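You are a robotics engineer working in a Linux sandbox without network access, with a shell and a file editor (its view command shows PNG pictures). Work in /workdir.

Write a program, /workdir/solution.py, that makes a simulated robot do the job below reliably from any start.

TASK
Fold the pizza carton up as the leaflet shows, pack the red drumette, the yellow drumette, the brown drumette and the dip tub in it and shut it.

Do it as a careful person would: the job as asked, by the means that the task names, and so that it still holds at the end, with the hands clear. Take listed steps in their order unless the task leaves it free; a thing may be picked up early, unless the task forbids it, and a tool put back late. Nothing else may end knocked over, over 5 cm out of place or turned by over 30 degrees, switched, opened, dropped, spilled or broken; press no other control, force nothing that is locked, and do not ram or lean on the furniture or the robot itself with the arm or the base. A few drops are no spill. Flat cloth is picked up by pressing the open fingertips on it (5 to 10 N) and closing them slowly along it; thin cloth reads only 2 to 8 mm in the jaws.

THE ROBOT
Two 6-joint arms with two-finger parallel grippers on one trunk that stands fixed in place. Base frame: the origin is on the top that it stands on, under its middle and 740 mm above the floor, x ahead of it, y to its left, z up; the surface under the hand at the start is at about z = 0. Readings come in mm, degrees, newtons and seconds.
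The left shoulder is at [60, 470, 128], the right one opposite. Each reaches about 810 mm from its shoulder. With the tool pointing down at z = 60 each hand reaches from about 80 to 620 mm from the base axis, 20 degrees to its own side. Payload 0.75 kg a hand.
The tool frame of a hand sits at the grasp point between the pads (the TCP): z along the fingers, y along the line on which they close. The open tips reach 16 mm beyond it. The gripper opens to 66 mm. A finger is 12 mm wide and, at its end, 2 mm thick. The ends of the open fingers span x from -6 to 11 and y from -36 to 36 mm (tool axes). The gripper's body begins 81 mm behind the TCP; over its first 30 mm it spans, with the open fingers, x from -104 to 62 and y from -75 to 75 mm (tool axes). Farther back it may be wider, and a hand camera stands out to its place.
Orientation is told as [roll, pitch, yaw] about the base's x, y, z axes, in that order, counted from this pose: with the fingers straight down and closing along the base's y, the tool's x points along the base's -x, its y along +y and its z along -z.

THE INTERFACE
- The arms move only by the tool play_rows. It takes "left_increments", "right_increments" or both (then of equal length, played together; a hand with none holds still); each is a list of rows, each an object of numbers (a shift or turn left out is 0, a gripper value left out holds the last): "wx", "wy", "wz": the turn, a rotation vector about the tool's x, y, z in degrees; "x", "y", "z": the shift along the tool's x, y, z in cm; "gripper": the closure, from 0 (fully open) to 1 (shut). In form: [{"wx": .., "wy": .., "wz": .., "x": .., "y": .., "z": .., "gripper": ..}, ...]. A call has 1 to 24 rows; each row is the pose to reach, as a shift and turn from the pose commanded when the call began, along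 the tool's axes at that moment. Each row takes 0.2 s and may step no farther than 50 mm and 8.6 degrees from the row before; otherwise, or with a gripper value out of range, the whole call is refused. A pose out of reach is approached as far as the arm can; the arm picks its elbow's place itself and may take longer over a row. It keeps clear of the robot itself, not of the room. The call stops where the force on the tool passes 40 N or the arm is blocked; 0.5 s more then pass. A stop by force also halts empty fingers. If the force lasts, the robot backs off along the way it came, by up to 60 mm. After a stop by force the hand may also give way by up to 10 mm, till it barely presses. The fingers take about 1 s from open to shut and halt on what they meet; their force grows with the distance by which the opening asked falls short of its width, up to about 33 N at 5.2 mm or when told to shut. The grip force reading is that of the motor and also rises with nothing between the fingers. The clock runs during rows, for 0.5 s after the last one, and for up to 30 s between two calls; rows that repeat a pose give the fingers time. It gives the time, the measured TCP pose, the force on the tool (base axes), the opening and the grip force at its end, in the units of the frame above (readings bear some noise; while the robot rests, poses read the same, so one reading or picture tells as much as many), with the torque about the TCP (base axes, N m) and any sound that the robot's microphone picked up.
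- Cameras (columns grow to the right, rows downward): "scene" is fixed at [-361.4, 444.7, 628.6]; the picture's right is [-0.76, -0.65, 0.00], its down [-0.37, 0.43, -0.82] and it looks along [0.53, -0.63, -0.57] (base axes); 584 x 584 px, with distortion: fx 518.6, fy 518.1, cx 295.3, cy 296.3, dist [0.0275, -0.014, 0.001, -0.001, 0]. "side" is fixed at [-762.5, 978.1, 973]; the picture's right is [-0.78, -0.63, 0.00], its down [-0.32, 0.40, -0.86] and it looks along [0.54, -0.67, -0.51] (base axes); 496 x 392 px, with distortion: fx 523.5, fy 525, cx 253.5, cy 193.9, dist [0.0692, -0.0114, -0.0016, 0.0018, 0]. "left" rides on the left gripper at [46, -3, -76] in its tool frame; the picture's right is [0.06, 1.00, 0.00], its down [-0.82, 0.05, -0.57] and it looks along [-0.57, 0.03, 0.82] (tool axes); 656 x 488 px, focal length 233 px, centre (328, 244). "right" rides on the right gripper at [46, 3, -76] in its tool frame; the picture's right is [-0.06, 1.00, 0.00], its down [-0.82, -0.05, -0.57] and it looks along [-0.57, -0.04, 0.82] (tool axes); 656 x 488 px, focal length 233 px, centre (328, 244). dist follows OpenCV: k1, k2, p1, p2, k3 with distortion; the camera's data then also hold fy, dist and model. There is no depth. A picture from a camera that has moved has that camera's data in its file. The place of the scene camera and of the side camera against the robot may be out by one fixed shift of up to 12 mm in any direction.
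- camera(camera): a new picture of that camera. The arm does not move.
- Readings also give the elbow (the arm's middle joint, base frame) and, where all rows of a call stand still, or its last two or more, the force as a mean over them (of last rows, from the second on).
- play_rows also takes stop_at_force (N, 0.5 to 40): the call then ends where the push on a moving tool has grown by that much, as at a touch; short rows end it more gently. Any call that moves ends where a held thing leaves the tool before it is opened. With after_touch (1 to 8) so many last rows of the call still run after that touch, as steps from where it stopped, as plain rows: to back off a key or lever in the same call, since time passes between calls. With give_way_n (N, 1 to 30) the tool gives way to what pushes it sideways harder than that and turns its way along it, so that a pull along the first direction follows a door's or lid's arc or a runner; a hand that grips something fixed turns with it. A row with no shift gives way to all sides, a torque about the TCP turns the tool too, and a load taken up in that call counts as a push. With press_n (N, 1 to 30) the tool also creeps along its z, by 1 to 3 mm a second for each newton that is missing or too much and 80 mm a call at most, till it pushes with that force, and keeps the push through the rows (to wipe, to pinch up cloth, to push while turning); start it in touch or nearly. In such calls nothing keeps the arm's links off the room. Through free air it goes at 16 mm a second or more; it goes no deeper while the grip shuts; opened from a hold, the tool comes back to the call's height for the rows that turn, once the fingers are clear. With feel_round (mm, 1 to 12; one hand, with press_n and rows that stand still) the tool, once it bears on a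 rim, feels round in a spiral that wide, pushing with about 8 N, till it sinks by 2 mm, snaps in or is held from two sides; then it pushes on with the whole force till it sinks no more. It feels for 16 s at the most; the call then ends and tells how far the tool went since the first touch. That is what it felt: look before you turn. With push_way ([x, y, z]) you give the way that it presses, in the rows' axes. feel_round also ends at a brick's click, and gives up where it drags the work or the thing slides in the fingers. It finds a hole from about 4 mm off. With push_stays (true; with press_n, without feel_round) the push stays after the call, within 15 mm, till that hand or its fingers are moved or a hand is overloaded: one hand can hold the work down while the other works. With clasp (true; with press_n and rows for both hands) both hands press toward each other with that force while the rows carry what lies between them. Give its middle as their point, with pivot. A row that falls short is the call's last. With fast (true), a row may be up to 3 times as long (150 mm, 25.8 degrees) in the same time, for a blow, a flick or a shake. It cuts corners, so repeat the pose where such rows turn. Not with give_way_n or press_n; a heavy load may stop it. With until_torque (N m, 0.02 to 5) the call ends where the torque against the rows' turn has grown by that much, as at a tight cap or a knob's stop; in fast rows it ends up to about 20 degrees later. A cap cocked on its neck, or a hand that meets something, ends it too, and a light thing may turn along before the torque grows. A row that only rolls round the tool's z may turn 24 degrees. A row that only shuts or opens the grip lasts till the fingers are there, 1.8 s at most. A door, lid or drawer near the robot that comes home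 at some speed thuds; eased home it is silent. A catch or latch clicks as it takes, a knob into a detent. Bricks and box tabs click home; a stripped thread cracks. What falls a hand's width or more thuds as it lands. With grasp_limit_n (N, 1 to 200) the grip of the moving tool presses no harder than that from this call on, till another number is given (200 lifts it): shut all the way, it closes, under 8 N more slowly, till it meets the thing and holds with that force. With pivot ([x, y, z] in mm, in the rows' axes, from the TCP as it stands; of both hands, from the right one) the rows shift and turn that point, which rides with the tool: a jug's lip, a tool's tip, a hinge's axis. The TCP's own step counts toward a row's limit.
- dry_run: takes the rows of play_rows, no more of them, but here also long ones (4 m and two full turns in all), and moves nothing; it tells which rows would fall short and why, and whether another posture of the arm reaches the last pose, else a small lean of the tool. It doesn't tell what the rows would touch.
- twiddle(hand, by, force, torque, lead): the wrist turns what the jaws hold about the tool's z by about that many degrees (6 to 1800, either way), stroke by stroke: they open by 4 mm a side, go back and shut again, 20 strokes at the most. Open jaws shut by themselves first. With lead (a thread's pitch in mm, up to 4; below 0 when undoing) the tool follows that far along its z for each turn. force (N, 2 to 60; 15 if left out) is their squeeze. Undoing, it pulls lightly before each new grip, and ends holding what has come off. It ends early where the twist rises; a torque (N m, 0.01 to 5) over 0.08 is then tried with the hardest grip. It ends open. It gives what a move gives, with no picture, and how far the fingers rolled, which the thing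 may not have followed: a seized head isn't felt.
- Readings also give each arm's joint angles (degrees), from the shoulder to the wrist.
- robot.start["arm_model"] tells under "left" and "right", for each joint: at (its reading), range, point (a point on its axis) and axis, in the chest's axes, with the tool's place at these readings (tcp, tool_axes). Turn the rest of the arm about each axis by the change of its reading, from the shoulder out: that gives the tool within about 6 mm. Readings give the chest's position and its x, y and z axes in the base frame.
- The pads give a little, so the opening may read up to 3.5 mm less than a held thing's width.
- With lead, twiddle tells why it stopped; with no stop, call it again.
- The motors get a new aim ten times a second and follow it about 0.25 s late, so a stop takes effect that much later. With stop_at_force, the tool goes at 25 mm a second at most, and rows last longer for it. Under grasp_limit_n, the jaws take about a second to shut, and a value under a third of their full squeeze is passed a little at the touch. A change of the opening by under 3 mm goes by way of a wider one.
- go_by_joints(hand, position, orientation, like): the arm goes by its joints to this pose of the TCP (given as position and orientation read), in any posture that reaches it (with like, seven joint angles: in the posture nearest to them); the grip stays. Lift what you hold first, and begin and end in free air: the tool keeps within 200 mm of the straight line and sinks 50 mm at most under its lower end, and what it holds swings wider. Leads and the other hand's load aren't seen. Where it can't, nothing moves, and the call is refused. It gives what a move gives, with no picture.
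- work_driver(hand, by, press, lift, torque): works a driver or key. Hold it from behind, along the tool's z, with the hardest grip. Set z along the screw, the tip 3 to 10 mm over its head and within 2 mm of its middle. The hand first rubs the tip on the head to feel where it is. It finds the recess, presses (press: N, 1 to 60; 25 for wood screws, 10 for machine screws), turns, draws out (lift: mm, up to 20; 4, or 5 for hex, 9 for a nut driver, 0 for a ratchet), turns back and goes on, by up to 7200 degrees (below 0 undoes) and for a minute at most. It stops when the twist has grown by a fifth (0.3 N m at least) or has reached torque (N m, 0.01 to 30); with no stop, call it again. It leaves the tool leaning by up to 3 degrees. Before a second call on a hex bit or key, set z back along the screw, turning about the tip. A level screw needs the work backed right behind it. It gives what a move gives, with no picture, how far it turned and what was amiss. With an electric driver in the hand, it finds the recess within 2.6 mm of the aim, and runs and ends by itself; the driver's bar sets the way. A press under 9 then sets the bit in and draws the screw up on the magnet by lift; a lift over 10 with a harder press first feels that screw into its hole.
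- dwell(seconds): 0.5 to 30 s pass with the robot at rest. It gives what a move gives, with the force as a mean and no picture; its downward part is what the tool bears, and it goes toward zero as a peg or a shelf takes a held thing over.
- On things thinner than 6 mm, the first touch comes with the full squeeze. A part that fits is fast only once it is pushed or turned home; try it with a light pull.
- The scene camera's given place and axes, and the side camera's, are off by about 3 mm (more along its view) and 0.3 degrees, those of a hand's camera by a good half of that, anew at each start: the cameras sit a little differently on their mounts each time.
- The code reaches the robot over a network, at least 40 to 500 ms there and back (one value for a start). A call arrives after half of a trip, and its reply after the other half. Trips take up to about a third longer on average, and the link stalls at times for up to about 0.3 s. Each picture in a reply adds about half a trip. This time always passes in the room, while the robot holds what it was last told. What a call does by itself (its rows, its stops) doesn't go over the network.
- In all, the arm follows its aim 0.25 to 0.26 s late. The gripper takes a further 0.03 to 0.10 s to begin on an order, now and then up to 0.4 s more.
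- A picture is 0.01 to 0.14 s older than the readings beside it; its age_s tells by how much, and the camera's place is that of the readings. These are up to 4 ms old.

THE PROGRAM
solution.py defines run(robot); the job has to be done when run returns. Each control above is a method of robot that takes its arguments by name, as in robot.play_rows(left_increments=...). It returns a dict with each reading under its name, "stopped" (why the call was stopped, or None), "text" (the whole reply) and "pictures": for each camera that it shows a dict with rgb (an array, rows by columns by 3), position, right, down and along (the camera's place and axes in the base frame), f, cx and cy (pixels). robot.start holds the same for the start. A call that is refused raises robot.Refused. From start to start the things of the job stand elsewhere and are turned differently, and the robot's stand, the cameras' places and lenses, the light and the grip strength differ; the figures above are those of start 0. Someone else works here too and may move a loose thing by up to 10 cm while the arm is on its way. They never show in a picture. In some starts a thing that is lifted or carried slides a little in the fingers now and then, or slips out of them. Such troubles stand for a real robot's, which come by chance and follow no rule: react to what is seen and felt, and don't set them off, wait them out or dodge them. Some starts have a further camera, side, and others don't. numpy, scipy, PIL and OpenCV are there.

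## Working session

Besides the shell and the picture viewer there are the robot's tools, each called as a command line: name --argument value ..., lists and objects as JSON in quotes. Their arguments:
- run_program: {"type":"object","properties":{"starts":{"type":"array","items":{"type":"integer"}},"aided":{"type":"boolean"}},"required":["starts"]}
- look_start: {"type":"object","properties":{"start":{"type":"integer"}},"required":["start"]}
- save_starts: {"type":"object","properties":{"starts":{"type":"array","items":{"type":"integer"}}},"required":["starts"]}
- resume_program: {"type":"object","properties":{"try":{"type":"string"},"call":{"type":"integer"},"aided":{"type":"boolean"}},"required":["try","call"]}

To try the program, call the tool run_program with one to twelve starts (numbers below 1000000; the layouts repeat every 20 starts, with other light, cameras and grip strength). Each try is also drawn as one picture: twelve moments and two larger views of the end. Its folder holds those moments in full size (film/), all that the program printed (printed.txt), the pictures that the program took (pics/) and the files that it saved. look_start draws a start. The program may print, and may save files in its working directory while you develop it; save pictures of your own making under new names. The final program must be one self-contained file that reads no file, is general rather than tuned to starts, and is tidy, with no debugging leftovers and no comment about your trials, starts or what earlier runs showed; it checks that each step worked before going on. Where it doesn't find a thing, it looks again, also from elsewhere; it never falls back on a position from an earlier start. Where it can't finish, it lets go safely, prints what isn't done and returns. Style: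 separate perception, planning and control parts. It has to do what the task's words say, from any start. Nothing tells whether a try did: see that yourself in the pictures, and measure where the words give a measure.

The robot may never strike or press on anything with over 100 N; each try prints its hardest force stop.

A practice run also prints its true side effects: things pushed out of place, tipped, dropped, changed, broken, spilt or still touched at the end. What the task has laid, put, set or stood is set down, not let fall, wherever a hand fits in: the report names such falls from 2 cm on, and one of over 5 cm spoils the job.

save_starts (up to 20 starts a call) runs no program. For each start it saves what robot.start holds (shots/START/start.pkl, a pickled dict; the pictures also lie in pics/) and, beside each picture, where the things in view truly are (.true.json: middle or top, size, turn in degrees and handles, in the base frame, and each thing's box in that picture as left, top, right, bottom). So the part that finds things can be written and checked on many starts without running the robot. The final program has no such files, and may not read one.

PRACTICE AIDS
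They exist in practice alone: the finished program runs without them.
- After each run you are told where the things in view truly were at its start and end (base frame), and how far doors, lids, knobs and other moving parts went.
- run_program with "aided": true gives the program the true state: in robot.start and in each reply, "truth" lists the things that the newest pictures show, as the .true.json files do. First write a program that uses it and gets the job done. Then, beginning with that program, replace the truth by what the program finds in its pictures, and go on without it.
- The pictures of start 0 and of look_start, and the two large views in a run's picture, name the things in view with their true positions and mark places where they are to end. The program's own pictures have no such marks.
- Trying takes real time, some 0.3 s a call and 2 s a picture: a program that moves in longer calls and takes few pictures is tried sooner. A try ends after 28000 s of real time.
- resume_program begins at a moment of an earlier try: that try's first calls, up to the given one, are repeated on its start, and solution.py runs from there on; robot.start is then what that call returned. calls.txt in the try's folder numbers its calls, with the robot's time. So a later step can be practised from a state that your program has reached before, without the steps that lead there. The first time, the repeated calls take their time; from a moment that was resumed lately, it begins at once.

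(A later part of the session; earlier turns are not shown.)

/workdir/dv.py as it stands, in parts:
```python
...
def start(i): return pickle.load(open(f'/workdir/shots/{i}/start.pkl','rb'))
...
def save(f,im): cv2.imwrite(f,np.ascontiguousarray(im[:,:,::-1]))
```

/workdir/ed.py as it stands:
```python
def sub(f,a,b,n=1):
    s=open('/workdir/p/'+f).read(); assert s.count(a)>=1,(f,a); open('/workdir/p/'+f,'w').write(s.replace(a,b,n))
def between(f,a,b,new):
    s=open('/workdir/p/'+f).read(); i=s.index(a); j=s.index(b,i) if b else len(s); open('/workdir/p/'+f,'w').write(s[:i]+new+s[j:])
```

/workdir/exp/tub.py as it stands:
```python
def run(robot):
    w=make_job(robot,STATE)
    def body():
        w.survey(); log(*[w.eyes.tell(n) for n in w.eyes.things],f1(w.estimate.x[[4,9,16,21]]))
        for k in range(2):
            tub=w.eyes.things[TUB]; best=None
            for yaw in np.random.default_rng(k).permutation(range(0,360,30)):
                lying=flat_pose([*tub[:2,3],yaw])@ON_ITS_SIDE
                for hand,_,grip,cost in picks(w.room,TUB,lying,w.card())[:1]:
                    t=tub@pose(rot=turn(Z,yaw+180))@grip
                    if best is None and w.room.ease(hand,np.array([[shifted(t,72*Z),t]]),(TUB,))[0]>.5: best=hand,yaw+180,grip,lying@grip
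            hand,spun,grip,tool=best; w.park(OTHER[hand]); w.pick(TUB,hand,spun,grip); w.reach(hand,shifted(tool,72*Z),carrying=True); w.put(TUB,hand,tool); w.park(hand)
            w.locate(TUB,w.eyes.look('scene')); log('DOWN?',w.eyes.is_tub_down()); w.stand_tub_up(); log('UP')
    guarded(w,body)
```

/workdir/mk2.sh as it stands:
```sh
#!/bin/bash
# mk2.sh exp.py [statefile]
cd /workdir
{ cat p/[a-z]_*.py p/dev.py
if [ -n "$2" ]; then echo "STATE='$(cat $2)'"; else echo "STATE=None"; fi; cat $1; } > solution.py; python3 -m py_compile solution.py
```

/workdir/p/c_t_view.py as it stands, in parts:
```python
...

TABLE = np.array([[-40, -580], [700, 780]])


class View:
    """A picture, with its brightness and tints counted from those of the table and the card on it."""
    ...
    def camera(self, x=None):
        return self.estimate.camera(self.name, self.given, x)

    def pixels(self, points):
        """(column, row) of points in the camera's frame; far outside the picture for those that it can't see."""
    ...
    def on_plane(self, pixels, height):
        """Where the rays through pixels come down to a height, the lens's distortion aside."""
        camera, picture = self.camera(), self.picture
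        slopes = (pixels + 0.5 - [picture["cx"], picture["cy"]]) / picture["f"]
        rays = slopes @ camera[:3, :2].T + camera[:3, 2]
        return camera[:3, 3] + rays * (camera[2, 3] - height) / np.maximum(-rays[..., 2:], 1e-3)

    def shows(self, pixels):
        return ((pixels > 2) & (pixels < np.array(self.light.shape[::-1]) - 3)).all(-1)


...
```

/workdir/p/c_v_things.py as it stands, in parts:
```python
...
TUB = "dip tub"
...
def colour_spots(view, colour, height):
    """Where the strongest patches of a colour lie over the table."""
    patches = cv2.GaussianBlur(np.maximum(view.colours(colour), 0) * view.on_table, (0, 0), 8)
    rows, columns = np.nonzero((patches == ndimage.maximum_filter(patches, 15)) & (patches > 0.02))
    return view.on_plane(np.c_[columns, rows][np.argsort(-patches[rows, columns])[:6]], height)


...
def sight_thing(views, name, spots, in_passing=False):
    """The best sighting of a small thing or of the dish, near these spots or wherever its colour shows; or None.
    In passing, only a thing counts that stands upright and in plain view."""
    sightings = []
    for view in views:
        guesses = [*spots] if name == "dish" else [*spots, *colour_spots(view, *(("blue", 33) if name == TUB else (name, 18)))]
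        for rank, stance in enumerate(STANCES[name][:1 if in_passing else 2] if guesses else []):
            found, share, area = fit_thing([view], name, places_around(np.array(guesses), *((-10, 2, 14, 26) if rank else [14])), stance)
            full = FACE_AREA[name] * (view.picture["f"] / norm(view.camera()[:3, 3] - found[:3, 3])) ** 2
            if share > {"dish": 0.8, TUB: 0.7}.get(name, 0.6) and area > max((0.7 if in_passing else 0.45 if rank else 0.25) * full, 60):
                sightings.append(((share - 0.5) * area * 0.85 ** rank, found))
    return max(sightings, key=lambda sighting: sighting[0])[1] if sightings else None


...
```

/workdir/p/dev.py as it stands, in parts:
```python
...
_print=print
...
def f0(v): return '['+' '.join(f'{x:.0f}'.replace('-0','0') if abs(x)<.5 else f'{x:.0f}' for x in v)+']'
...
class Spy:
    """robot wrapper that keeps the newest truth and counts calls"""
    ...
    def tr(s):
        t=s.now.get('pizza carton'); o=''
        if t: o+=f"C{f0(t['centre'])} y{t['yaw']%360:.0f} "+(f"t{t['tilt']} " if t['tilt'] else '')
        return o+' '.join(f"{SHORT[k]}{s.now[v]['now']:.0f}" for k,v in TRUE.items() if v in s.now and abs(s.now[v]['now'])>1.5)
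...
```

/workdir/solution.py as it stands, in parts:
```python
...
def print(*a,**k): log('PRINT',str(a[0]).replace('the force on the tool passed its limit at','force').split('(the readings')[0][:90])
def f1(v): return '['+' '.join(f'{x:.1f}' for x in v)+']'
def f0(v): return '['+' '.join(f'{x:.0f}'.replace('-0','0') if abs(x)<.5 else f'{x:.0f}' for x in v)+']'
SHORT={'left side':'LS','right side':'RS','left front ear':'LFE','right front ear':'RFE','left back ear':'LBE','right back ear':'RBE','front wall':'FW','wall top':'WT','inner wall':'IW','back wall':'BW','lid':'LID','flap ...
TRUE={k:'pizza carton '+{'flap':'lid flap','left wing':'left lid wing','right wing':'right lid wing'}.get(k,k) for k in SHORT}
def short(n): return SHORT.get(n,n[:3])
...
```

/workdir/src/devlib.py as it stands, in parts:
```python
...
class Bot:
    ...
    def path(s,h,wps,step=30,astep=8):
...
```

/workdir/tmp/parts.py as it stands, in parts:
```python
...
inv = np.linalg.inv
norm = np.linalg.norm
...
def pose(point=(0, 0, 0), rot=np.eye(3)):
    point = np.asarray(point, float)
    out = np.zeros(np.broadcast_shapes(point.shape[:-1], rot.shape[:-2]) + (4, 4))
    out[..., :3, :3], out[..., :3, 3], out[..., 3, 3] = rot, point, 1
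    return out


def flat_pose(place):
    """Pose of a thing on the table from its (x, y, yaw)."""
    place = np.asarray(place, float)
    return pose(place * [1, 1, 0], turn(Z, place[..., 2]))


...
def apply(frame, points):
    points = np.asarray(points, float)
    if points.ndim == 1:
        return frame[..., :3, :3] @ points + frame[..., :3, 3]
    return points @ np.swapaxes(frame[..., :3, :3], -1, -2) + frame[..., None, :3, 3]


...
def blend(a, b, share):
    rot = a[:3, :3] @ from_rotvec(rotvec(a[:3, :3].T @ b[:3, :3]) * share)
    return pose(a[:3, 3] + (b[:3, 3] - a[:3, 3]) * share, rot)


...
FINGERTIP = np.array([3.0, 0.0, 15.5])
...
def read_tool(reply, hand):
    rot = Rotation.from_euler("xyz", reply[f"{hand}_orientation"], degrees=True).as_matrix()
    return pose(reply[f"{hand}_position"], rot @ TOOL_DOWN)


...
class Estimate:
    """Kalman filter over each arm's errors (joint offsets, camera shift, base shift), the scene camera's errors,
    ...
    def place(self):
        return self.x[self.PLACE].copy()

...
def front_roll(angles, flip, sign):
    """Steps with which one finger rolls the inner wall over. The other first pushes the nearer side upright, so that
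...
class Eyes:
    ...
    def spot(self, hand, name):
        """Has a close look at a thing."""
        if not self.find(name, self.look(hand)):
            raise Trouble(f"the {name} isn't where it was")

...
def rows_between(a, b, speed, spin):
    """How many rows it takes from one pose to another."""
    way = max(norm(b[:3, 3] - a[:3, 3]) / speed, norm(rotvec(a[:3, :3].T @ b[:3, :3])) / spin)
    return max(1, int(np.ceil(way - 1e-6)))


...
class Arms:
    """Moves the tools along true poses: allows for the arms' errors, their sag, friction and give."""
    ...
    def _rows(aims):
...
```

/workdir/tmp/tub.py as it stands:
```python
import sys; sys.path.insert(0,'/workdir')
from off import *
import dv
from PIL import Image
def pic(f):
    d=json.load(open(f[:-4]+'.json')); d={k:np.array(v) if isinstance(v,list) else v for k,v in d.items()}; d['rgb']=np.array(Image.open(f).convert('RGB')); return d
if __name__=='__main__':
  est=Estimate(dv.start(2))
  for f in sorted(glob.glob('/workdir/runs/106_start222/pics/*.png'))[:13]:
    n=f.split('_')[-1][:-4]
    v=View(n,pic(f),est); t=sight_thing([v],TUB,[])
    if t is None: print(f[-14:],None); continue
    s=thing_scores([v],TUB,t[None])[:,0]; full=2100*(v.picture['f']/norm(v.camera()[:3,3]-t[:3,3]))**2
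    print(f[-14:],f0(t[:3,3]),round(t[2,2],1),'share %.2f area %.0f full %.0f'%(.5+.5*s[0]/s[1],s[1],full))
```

```bash
cd /workdir && cat > exp/r2.py <<'E'
def run(robot):
    s=Spy(robot); r=s.camera(camera='left'); s.camera(camera='right'); _print(s.tr())
    C=flat_pose(s.place()); T=inv(C)@read_tool(r,'left'); A={'front wall':48,'wall top':21,'inner wall':1}
    steps=min((front_roll(A,f,1) for f in (1,-1)),key=lambda st:norm(st[7].pose[:3,:3]-T[:3,:3]))
    def tips(T,o): return f0(apply(T,FINGERTIP+o/2*Y))+f0(apply(T,FINGERTIP-o/2*Y))
    _print(tips(T,r['left_opening']),tips(steps[7].pose,steps[7].opening),f0(C[:3,:3].T@r['left_wrist_force']))
    for a,b in zip(steps[7:],steps[8:]):
        n=rows_between(a.pose,b.pose,6,6)
        r=s.play_rows(left_increments=Arms._rows([(blend(a.pose,b.pose,k/n),a.opening+(b.opening-a.opening)*k/n) for k in range(n+1)]))
        _print(tips(inv(C)@read_tool(r,'left'),r['left_opening']),tips(b.pose,b.opening),f0(C[:3,:3].T@r['left_wrist_force']),s.tr(),str(r['stopped'])[:60] if r['stopped'] else '')
    s.camera(camera='left')
E
./mk2.sh exp/r2.py; cat > e.py <<'E'
from ed import *
sub('c_t_view.py','''TABLE = np.array([[-40, -580], [700, 780]])
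''','''TABLE = np.array([[-40, -580], [700, 780]])
TRUNK_BALLS = np.vstack([np.linspace((0, 0, 20, 40), (-130, 0, 640, 26), 24), np.linspace((-142, -45, 707, 52), (-142, 45, 707, 52), 4)])
''')
sub('c_t_view.py','''    def shows(''','''    def behind_trunk(self, points):
        """Which points the robot's trunk or head hides."""
        eye = self.camera()[:3, 3]
        rays = (points - eye) / norm(points - eye, axis=1, keepdims=True)
        along = np.clip(rays @ (TRUNK_BALLS[:, :3] - eye).T, 0, norm(points - eye, axis=1, keepdims=True))
        return (norm(eye + along[..., None] * rays[:, None] - TRUNK_BALLS[:, :3], axis=2) < TRUNK_BALLS[:, 3]).any(1)

    def shows(''')
sub('c_v_things.py','''    return view.on_plane(np.c_[columns, rows][np.argsort(-patches[rows, columns])[:6]], height)
''','''    spots = view.on_plane(np.c_[columns, rows][np.argsort(-patches[rows, columns])], height)
    return spots[~view.behind_trunk(spots)][:6]
''')
sub('c_v_things.py','''            if share > {"dish": 0.8, TUB: 0.7}''','''            if name == TUB and view.behind_trunk(found[None, :3, 3] + 25 * Z)[0] or in_passing and norm(found[:3, 3] - spots[0]) > 150:
                continue
            if share > {"dish": 0.8, TUB: 0.7}''')
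sub('c_v_things.py','only a thing counts that stands upright and in plain view.','only a thing counts that stands upright, in plain view and near the first spot.')
E
python3 e.py; (OMP_NUM_THREADS=1 nohup python3 tmp/tub.py > tmp/tub.txt 2>&1 &) ; cat > tmp/hd.py <<'E'
import sys; sys.path[:0]=['/workdir','/workdir/tmp']
from tub import *
ims=[]
for f,i in (('106_start222/pics/000_scene',2),('104_start206/pics/598_scene',6),('106_start220/pics/000_scene',0)):
    v=View('scene',pic(f'/workdir/runs/{f}.png'),Estimate(dv.start(i))); im=v.picture['rgb'].copy(); P=apply(inv(v.given),TRUNK_BALLS[:,:3])
    for p,z,r in zip(v.pixels(P),P[:,2],TRUNK_BALLS[:,3]): cv2.circle(im,tuple(map(int,p)),int(abs(r/z*v.picture['f'])),(255,0,0),1)
    ims.append(cv2.resize(im,(500,500)))
Image.fromarray(np.hstack(ims)).save('/workdir/tmp/a.png')
E
python3 tmp/hd.py
```

```text
(no output)
```

resume_program --try "106_start229" --call 246 --aided true

```text
start 229: the program crashed; ended at 567 s after 2 calls; force stops 2, the hardest at 40 N; side effects: wing box inner is still touched; wing box left side is still touched; picture: runs/108_start229/film.png
truly, at the start (base frame, mm): pizza carton middle [29.0, -210.0, 2.0], turned 177.0 degrees; red drumette middle [466.0, -69.0, 18.0], turned -90.0 degrees; pizza carton inside top [29.0, -212.0, 3.0], turned 177.0 degrees; yellow drumette middle [404.0, -72.0, 19.0], turned 92.0 degrees; brown drumette middle [343.0, -77.0, 18.0], turned -82.0 degrees; dip tub middle [224.0, 33.0, 17.0], turned -101.0 degrees; leaflet middle [424.0, -451.0, 133.0], turned -100.0 degrees; pizza carton left back ear middle [138.0, -327.0, 2.0], turned to 0.0 degrees (shut 90.0, open 0.0); pizza carton left lid wing middle [121.0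, -435.0, 2.0], turned to 0.0 degrees (shut 90.0, open 0.0); pizza carton left side middle [145.0, -217.0, 2.0], turned to 0.0 degrees (shut 90.0, open 0.0); oblong dish middle [405.0, -73.0, 6.0], turned -86.0 degrees
truly, at the end (base frame, mm): pizza carton middle [197.0, 91.0, 2.0], turned 107.0 degrees; red drumette middle [466.0, -69.0, 18.0], turned -90.0 degrees; pizza carton inside top [195.0, 91.0, 3.0], turned 107.0 degrees; yellow drumette middle [404.0, -72.0, 19.0], turned 92.0 degrees; brown drumette middle [343.0, -77.0, 18.0], turned -82.0 degrees; dip tub middle [553.0, 101.0, 17.0], turned -132.0 degrees; pizza carton left side middle [223.0, 4.0, 26.0], turned to 91.9 degrees (shut 90.0, open 0.0); pizza carton right front ear middle [258.0, 175.0, 26.0], turned to 89.8 degrees (shut 90.0, open 0.0); pizza carton right side middle [170.0, 180.0, 26.0], turned to 88.2 degrees (shut 90.0, open 0.0); pizza carton left back ear middle [117.0, -27.0, 25.0], turned to -0.0 degrees (shut 90.0, open 0.0); pizza carton inner wall middle [251.0, 107.0, 54.0], turned to 15.8 degrees (shut 90.0, open 0.0); pizza carton wall top middle [276.0, 115.0, 51.0], turned to 68.3 degrees (shut 90.0, open 0.0); pizza carton front wall middle [280.0, 116.0, 26.0], turned to 90.3 degrees (shut 90.0, open 0.0); pizza carton back wall middle [91.0, 59.0, 2.0], turned to 0.2 degrees (shut 90.0, open 0.0); pizza carton left front ear middle [294.0, 56.0, 25.0], turned to 89.9 degrees (shut 90.0, open 0.0); pizza carton right back ear middle [65.0, 148.0, 25.0], turned to -0.7 degrees (shut 90.0, open 0.0)
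truly, parts that move: pizza carton left back ear turns from 90 (shut) to 0 (open) degrees: 0 at the start, 0 to 0.1 on the way, -0 at the end; pizza carton left lid wing turns from 90 (shut) to 0 (open) degrees: 0 at the start, 0 to 1.2 on the way, 1.1 at the end; pizza carton left side turns from 90 (shut) to 0 (open) degrees: 0 at the start, 0 to 132.4 on the way, 91.9 at the end; pizza carton back wall turns from 90 (shut) to 0 (open) degrees: -0 at the start, -1.8 to 1 on the way, 0.2 at the end; pizza carton right side turns from 90 (shut) to 0 (open) degrees: -0 at the start, -0 to 130.3 on the way, 88.2 at the end; pizza carton right back ear turns from 90 (shut) to 0 (open) degrees: 0 at the start, -0.8 to 0.3 on the way, -0.7 at the end; pizza carton front wall turns from 90 (shut) to 0 (open) degrees: -0 at the start, -0 to 98.7 on the way, 90.3 at the end; pizza carton wall top turns from 90 (shut) to 0 (open) degrees: -0 at the start, -0 to 68.3 on the way, 68.3 at the end
C[197 91 2] y107 LS92 RS88 LFE90 RFE90 FW90 WT67 IW14
Traceback (most recent call last):
  File "solution.py", line 2924, in run
    C=flat_pose(s.place()); T=inv(C)@read_tool(r,'left'); A={'front wall':48,'wall top':21,'inner wall':1}
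                                     ~~~~~~~~~^^^^^^^^^^
  File "solution.py", line 296, in read_tool
    rot = Rotation.from_euler("xyz", reply[f"{hand}_orientation"], degrees=True).as_matrix()
                                     ~~~~~^^^^^^^^^^^^^^^^^^^^^^^
KeyError: 'left_orientation'
```

```bash
cd /workdir && cat tmp/tub.txt
```

```text
s/000_left.png None
/000_right.png [233 24 0] 1.0 share 0.92 area 4339 full 1434
/000_scene.png None
s/000_side.png None
/006_right.png [246 24 0] 1.0 share 0.73 area 895 full 697
/009_right.png None
/011_right.png [245 36 0] 1.0 share 0.77 area 1114 full 718
s/016_left.png None
s/019_left.png None
s/021_left.png None
/024_scene.png None
/027_right.png [243 26 0] 1.0 share 0.80 area 1580 full 1256
/040_right.png [244 27 0] 1.0 share 0.79 area 1555 full 1210
```

View /workdir/tmp/a.png

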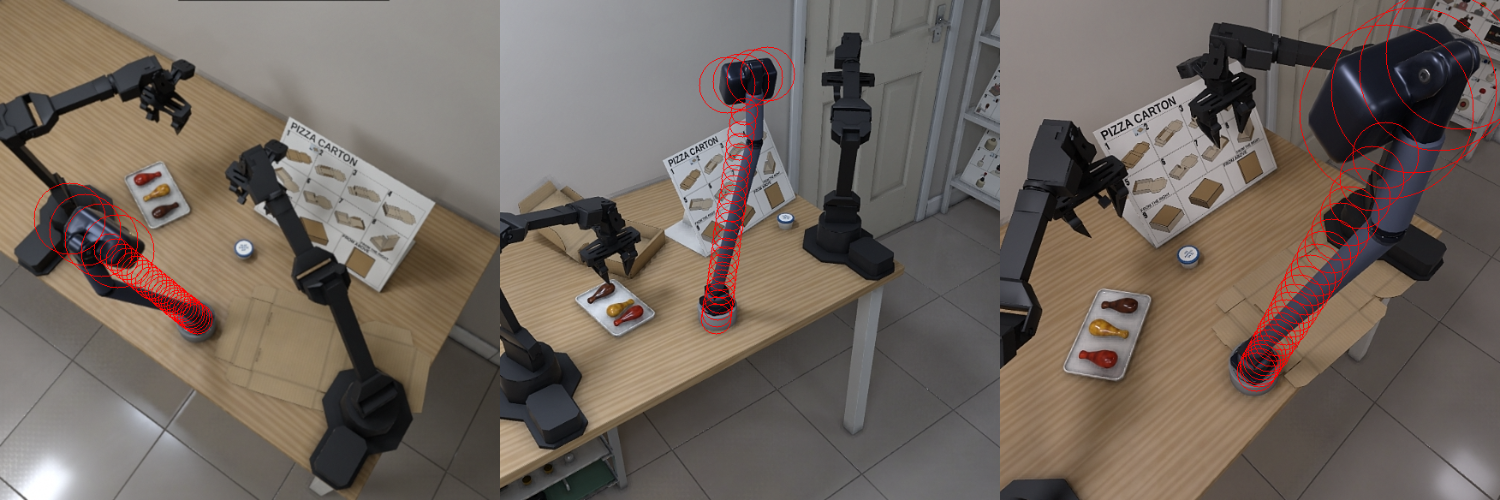

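```bash
cd /workdir && cat p/[a-z]_*.py > solution.py && python -c "import ast;ast.parse(open('solution.py').read())" && wc solution.py && grep -n "TRUNK_BALLS" -A4 p/c_t_view.py | head -40 && cat exp/r2.py && cat mk2.sh
```

```text
  2813  17777 148909 solution.py
8:TRUNK_BALLS = np.vstack([np.linspace((0, 0, 20, 40), (-130, 0, 640, 26), 24), np.linspace((-142, -45, 707, 52), (-142, 45, 707, 52), 4)])
9-
10-
11-class View:
12-    """A picture, with its brightness and tints counted from those of the table and the card on it."""
--
60:        along = np.clip(rays @ (TRUNK_BALLS[:, :3] - eye).T, 0, norm(points - eye, axis=1, keepdims=True))
61:        return (norm(eye + along[..., None] * rays[:, None] - TRUNK_BALLS[:, :3], axis=2) < TRUNK_BALLS[:, 3]).any(1)
62-
63-    def shows(self, pixels):
64-        return ((pixels > 2) & (pixels < np.array(self.light.shape[::-1]) - 3)).all(-1)
65-
def run(robot):
    s=Spy(robot); r=s.camera(camera='left'); s.camera(camera='right'); _print(s.tr())
    C=flat_pose(s.place()); T=inv(C)@read_tool(r,'left'); A={'front wall':48,'wall top':21,'inner wall':1}
    steps=min((front_roll(A,f,1) for f in (1,-1)),key=lambda st:norm(st[7].pose[:3,:3]-T[:3,:3]))
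    def tips(T,o): return f0(apply(T,FINGERTIP+o/2*Y))+f0(apply(T,FINGERTIP-o/2*Y))
    _print(tips(T,r['left_opening']),tips(steps[7].pose,steps[7].opening),f0(C[:3,:3].T@r['left_wrist_force']))
    for a,b in zip(steps[7:],steps[8:]):
        n=rows_between(a.pose,b.pose,6,6)
        r=s.play_rows(left_increments=Arms._rows([(blend(a.pose,b.pose,k/n),a.opening+(b.opening-a.opening)*k/n) for k in range(n+1)]))
        _print(tips(inv(C)@read_tool(r,'left'),r['left_opening']),tips(b.pose,b.opening),f0(C[:3,:3].T@r['left_wrist_force']),s.tr(),str(r['stopped'])[:60] if r['stopped'] else '')
    s.camera(camera='left')
#!/bin/bash
# mk2.sh exp.py [statefile]
cd /workdir
{ cat p/[a-z]_*.py p/dev.py
if [ -n "$2" ]; then echo "STATE='$(cat $2)'"; else echo "STATE=None"; fi; cat $1; } > solution.py; python3 -m py_compile solution.py
```

```bash
cd /workdir && grep -n "def front_roll" -A60 solution.py && grep -n "def _roll_over" -B75 -A70 solution.py
```

```text
1459:def front_roll(angles, flip, sign):
1460-    """Steps with which one finger rolls the inner wall over. The other first pushes the nearer side upright, so that
1461-    its ear sinks under the wall top, and then goes round to back the front wall."""
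1462-    def step(wall, bend, far, off, lean, other=None):
1463-        tip = front_point(wall, bend, far, off) + 62 * sign * X
1464-        other = tip + [57 * sign, 3, -27] if other is None else np.array(other) * [sign, 1, 1]
1465-        return Step(between_tips(tip, other, flip, turn(X, lean) @ -Z), norm(tip - other), speed=7)
1466-
1467-    wall, bend = angles["front wall"], angles["wall top"] + angles["inner wall"]
1468-    far = np.interp(bend, (50, 90), (30, -6))  # an inner wall that is far over already is met at its crease
1469-    touch = step(wall, bend, far, 6, np.clip(70 - 0.6 * (wall + bend), 14, 38))
1470-    return [touch._replace(pose=shifted(touch.pose, [0, -30, 50]), speed=25),
1471-            touch._replace(pose=shifted(touch.pose, [0, -24, 0]), speed=15), touch,
1472-            step(65, bend + 10, far, 3, 14), step(78, max(56, bend), far / 2 + 17, 2, 6), step(89, max(72, bend), 33, 1, 0),
1473-            step(89, max(80, bend), 33, 1, 0, (115, -50, 24)),
1474-            step(89, max(80, bend), 33, 1, 0, (92, -56, 31)), step(90, max(90, bend), 34, 0, 0, (92, -56, 31)),
1475-            step(90, 104, 35, 0, 0, (92, -56, 31)), step(90, 120, 35, 2, 0, (94, -60, 30)), step(90, 122, 35, 2, 0, (103, -82, 30)),
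1476-            step(90, 123, 35, 1, 0, (95, -100, 30)), step(90, 125, 35, 1, 0, (77, -99, 30)), step(90, 135, 37, 1, 0, (63, -93, 26)),
1477-            step(90, 144, 39, 1, 0, (62, -91, 20)), step(90, 152, 41, 1, 0, (62, -91, 16)), step(90, 160, 41, 1, 0, (62, -92, 15))]
1478-
1479-
1480-def front_grip(flip, sign, angle, depth):
1481-    return astride(crease_frame("front wall", {}, 62 * sign) @ pose((-3.5, 0, depth)), flip, angle, 0)
1482-
1483-
1484-def roll_need(angles):
1485-    def tools(flip, sign):
1486-        steps = front_roll(angles, flip, sign)
1487-        return [steps[i].pose for i in (0, 1, 4, 6, 7, 10, 12, 17)] + [front_grip(flip, sign, *how) for how in ((100, 8), (84, 8), (90, 70))]
1488-
1489-    options = [fixed_to_carton(hand, tools(flip, sign), (flip, sign)) for hand in HANDS for flip in (1, -1) for sign in (1, -1)]
1490-    return held_need(angles, options, upright=True, fits=lambda option, hold: hold.how == SIDES[option.how[1] > 0])
1491-
1492-
1493-def press_need(angles):
1494-    """The hand presses on the wall top, and may have to squeeze the wall once more."""
1495-    def tools(x, yaw, sway, flip):
1496-        return ([with_tip_at((x, -83, z), turn(Y, sway) @ pointing(yaw)) for z in (90, 51)]
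1497-                + [astride(crease_frame("front wall", {}, x) @ pose(-3.3 * X), flip, 90, depth, sway) for depth in (76, 14)])
1498-
1499-    return Need(carton_points(angles), [fixed_to_carton(hand, tools(*how), cost=abs(how[0]) + abs(how[2])) for hand in HANDS
1500-                                        for how in itertools.product((0, -30, 30), (90, -90), (0, -20, 20), (1, -1))])
1501-
1502-
1503-def back_lift(angles, flip, along):
1504-    """Tool poses with which one finger gets under the flap and swings the lid up by it."""
1505-    pinch, flap = Pinch(crease_frame("back wall", {}, along), flip), angles["flap"]
1506-
1507-    def under(swing, off=0.0):
1508-        slope, lid = np.clip(0.5 * swing + 50, 52, 100), max(min(swing / 4, 10), swing - 91)
1509-        shape = {"back wall": swing - lid, "lid": lid, "flap": flap + min(swing, 6)}
1510-        off += 21 * max(0.0, sin(slope - 6 - swing - flap))
1511-        _, y, z = apply(panel_frames(shape)["flap"], [0, 313, -off])
1512-        return pinch.outer(slope - 90, 56, y - 86.5, z if swing else 5.0)
1513-
1514-    ready, rest = shifted(under(0), 24 * Y), springs_back_to(90) + springs_back_to(BACK_SWING - 90)
1515-    return np.array([shifted(ready, 50 * Z), ready, *map(under, np.linspace(0, BACK_SWING, 15)),
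1516-                     *map(under, np.linspace(BACK_SWING, rest, 7)[1:]), under(rest - 4, 25)])
1517-
1518-
1519-def back_need(angles):
2289-        """One stroke that leaves a panel higher than it was: the first ones lift its edge, the last folds it over."""
2290-        hand, (flip, along), width = plan.option.hand, plan.option.how, PANEL_WIDTH[name]
2291-        self.approach(plan.option, 66 if self.angles[name] > 60 else min(66, width + 18))
2292-        pinch = Pinch(self.estimate.carton @ crease_frame(name, {}, along), flip)
2293-        angle, share = max(self.angles[name], 9.0 * (name in self.creased)), 1.0
2294-        if name == "flap" and angle > 50:
2295-            self._bend_back(hand, pinch, max(6.0, 97 - angle * 1.2))
2296-            folded, drift = 82, 0
2297-        elif name in SIDES and angle > 60 or name == "flap" and angle > 44:
2298-            return
2299-        elif angle > 60:
2300-            self._press_over(hand, pinch)
2301-            folded, drift = 165, 2
2302-        elif angle < 4:
2303-            share = self._roll_up(hand, pinch, *self._meet_flat_edge(hand, pinch, width, width + 6), 23, 26)
2304-            folded, drift = 29 * share, 20 * share
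2305-        elif angle < 32:
2306-            force, top = 24 if angle < 15 else 18, np.interp(angle, (24, 29), (45, 35)) if name == "flap" else 45
2307-            share = self._roll_up(hand, pinch, *self._meet_raised_edge(hand, pinch, width, angle, force), top, force)
2308-            folded, drift = max((angle + top + 6) * share, (angle / 0.62 + 12) * (share > 0 or angle > 15)), 12 * share
2309-        else:
2310-            top = np.interp(angle, (36, 44), (95, 103)) if name == "flap" else 143
2311-            self._fold_over(hand, pinch, self._meet_raised_edge(hand, pinch, width, angle, 14)[1], top)
2312-            folded, drift = top - 8, 3
2313-        self.creased = {name} if share > 0.9 else set()
2314-        self.eyes.expect(self.estimate.place - drift * pinch.frame[:3, 0], 8, 2, {name: springs_back_to(folded)})
2315-        self.eyes.check(hand)
2316-
2317-    def _hold(self, hold, upright=False, force=7):
2318-        """Grips a wall and holds it down. Tells what angle the wall will go back to."""
2319-        self.take_hold(hold)
2320-        rest = self.angles[hold.how]
2321-        self.move(hold.hand, [Step(hold.tools(self.estimate.carton)[-1], push=force, speed=5, spin=3)])
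2322-        self.eyes.expect(self.estimate.place, 2, 1, {hold.how: 88 if upright else min(rest + 8, 90)} if rest < 84 else {})
2323-        return {hold.how: rest} if rest < 84 else {}
2324-
2325-    def fold_ear(self, name, plan):
2326-        """One hand holds the carton while the other sweeps the ear round, well past square."""
2327-        hand = plan.option.hand
2328-        let_go = self._hold(plan.helper)
2329-        self.approach(plan.option, 0)
2330-        tools = leaning_home(hand, ear_arc(name, self.angles), *plan.option.how).tools(self.estimate.carton)
2331-        self.move(hand, [Step(tool, speed=14) for tool in tools])
2332-        self.let_go(OTHER[hand])
2333-        self.eyes.expect(self.estimate.place, 3, 2, {name: 88 if "back" in name else 72, **let_go})
2334-        self.eyes.check(hand)
2335-
2336-    def lift_front(self, _, plan):
2337-        """One hand holds the carton and tips it for a moment, so that the other gets a finger under the front."""
2338-        hand, holder = plan.option.hand, plan.helper.hand
2339-        let_go = self._hold(plan.helper, upright=True)
2340-        self.approach(plan.option, 60)
2341-        above, ready, under, *arc = self.estimate.carton @ front_lift(*plan.option.how)
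2342-        held = self.arms.goal(holder)
2343-        leaning = plan.helper.tools(self.estimate.carton)[1]  # with the side upright, the front wall would jam under its ear
2344-        self.arms.move({hand: [Step(above), Step(ready, speed=10)], holder: [Step(shifted(held, 28 * Z), push=0, speed=8)]})
2345-        self.move(hand, [Step(under, speed=7), Step()])
2346-        self.move(holder, [Step(shifted(held, 14 * Z), speed=8), Step(opening=12), Step(leaning, speed=8, spin=4),
2347-                           Step(opening=0), Step(push=12)])
2348-        self.move(hand, [Step(tool, speed=10) for tool in arc])
2349-        self.rise(hand, 50)
2350-        self.let_go(holder)
2351-        self.eyes.expect(self.estimate.place, 6, 3, {"front wall": 46, "wall top": 30, **let_go})
2352-        self.eyes.check(hand)
2353-
2354-    def _seat_tabs(self, hand):
2355-        """Squeezes the double wall. As the squeeze eases, the fingers slide down it and drag the tabs into their slots."""
2356-        self.move(hand, [Step(opening=0), Step(), Step()], grasp_limit_n=200)
2357-        self.arms.arm[hand].bearing = 0
2358-        for squeeze in (24, 18, 14, 12, 10, 8, 6, 4):
2359-            if self.arms.clicks < 2:
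2360-                self.move(hand, [Step(push=self.arms.push_for(hand, 22)), Step(), Step()], grasp_limit_n=squeeze)
2361-        self.move(hand, [Step(opening=20), Step(push=0)])
2362-        self.let_go(hand)
2363-
2364:    def _roll_over(self, hand, how):
2365-        steps = self.placed(front_roll(self.angles, *how))
2366-        self.arms.arm[hand].bearing = how[0]
2367-        self.move(hand, steps[:5] + [step._replace(push=4) for step in steps[5:7]] + [Step()])
2368-        self.move(hand, [steps[7], Step()])
2369-        self.move(hand, steps[8:14] + [step._replace(speed=4) for step in steps[14:]])
2370-        self.move(hand, self.placed([Step(front_grip(*how, 100, 8), 8, speed=3)]) + [Step(opening=0), Step()], grasp_limit_n=200)
2371-        for angle in (86, 100, 84, 100, 80):  # the tabs scrape over the bottom; rocking the grip takes the load off them
2372-            if self.arms.reading(hand, "opening") > 14:
2373-                self.move(hand, self.placed([Step(front_grip(*how, angle, 8), spin=3)]) + [Step()])
2374-        self._seat_tabs(hand)
2375-
2376-    def roll_front(self, _, plan):
2377-        """One hand holds a side upright while the other rolls the inner wall over the ears."""
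2378-        hand, how = plan.option.hand, plan.option.how
2379-        let_go = self._hold(plan.helper, upright=True, force=14)
2380-        self.approach(plan.option, 63)
2381-        before = {panel: self.angles[panel] for panel in LOCKED} | let_go
2382-        self._roll_over(hand, how)
2383-        self.let_go(OTHER[hand])
2384-        rolled = {**dict.fromkeys(LOCKED, 90), "wall top": 80, "inner wall": 99}
2385-        sprung = {**before, "wall top": 40, "inner wall": 58}
2386-        self.eyes.locked = self.arms.clicks > 0
2387-        self.eyes.expect(self.estimate.place, 4, 2, rolled, [] if self.eyes.locked else [sprung, before])
2388-        self.eyes.check(hand)
2389-
2390-    def press_front(self, _, plan):
2391-        """Presses on the wall top till the tabs click home."""
2392-        hand = plan.option.hand
2393-        above, down, over, around = self.approach(plan.option, 0)
2394-        if self.presses:
2395-            self.reach(hand, over, 40)
2396-            self.move(hand, [Step(around, speed=10)])
2397-            self._seat_tabs(hand)
2398-            above, down, *_ = self.approach(plan.option, 0)
2399-        self.arms.arm[hand].bearing = 0
2400-        self.move(hand, [Step(above), Step(shifted(down, 7 * Z)), Step(down, push=8, speed=3), Step()])
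2401-        self.arms.bear(hand, 29)
2402-        self.rise(hand, 45)
2403-        self.presses, self.eyes.locked = self.presses + 1, self.arms.clicks > 0
2404-        self.eyes.expect(self.estimate.place, 2, 1)
2405-        self.eyes.check(hand)
2406-
2407-    def raise_back(self, _, plan):
2408-        """One hand pins the bottom while the other swings the back wall up, and the lid a little farther."""
2409-        hand = plan.option.hand
2410-        self.rest_on(OTHER[hand], self.approach(plan.helper, 12)[1], 11)
2411-        self.approach(plan.option, 56)
2412-        self.move(hand, [Step(tool, speed=16) for tool in self.estimate.carton @ back_lift(self.angles, *plan.option.how)])
2413-        self.rise(hand, 50)
2414-        self.let_go(OTHER[hand])
2415-        self.eyes.expect(self.estimate.place, 6, 3, {"back wall": 30})
2416-        self.eyes.check(hand)
2417-
2418-
2419-# ======================================================================================
2420-# Control: carrying things, and shutting the lid
2421-# ======================================================================================
2422-
2423-
2424-class Packer(Folder):
2425-    """Moves the loose things and shuts the carton."""
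2426-
2427-    held = None  # (name, hand, the tool's pose where it was picked up)
2428-
2429-    def pick(self, name, hand, spun, grip):
2430-        """Comes down in stages and looks again at each, as the thing may be moved meanwhile."""
2431-        def tool(height=0.0):
2432-            return shifted(self.eyes.things[name] @ pose(rot=turn(Z, spun)) @ grip, height * Z)
2433-
2434-        def is_steady():
```

```bash
cd /workdir && cat > e.py <<'EOF'
from ed import *
sub('c_t_view.py',"TRUNK_BALLS = np.vstack([np.linspace((0, 0, 20, 40), (-130, 0, 640, 26), 24), np.linspace((-142, -45, 707, 52), (-142, 45, 707, 52), 4)])",
"TRUNK_BALLS = np.vstack([np.linspace((0, 0, 20, 40), (-130, 0, 640, 26), 24),\n                         np.linspace((-142, -45, 707, 52), (-142, 45, 707, 52), 4)])")
EOF
python e.py && cat p/[a-z]_*.py > solution.py && python -c "import solution; print(solution.run)" && cp solution.py tmp/v3.py && diff tmp/v2.py tmp/v3.py; grep -n "open(\|truth\|pickle\|imwrite\|\.save(" solution.py
```

```text
<function run at 0x7f29ac3c68e0>
403a404,405
> TRUNK_BALLS = np.vstack([np.linspace((0, 0, 20, 40), (-130, 0, 640, 26), 24),
>                          np.linspace((-142, -45, 707, 52), (-142, 45, 707, 52), 4)])
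450a453,459
>     def behind_trunk(self, points):
>         """Which points the robot's trunk or head hides."""
>         eye = self.camera()[:3, 3]
>         rays = (points - eye) / norm(points - eye, axis=1, keepdims=True)
>         along = np.clip(rays @ (TRUNK_BALLS[:, :3] - eye).T, 0, norm(points - eye, axis=1, keepdims=True))
>         return (norm(eye + along[..., None] * rays[:, None] - TRUNK_BALLS[:, :3], axis=2) < TRUNK_BALLS[:, 3]).any(1)
> 
822c831,832
<     return view.on_plane(np.c_[columns, rows][np.argsort(-patches[rows, columns])[:6]], height)
---
>     spots = view.on_plane(np.c_[columns, rows][np.argsort(-patches[rows, columns])], height)
>     return spots[~view.behind_trunk(spots)][:6]
832c842
<     In passing, only a thing counts that stands upright and in plain view."""
---
>     In passing, only a thing counts that stands upright, in plain view and near the first spot."""
838a849,850
>             if name == TUB and view.behind_trunk(found[None, :3, 3] + 25 * Z)[0] or in_passing and norm(found[:3, 3] - spots[0]) > 150:
>                 continue
```

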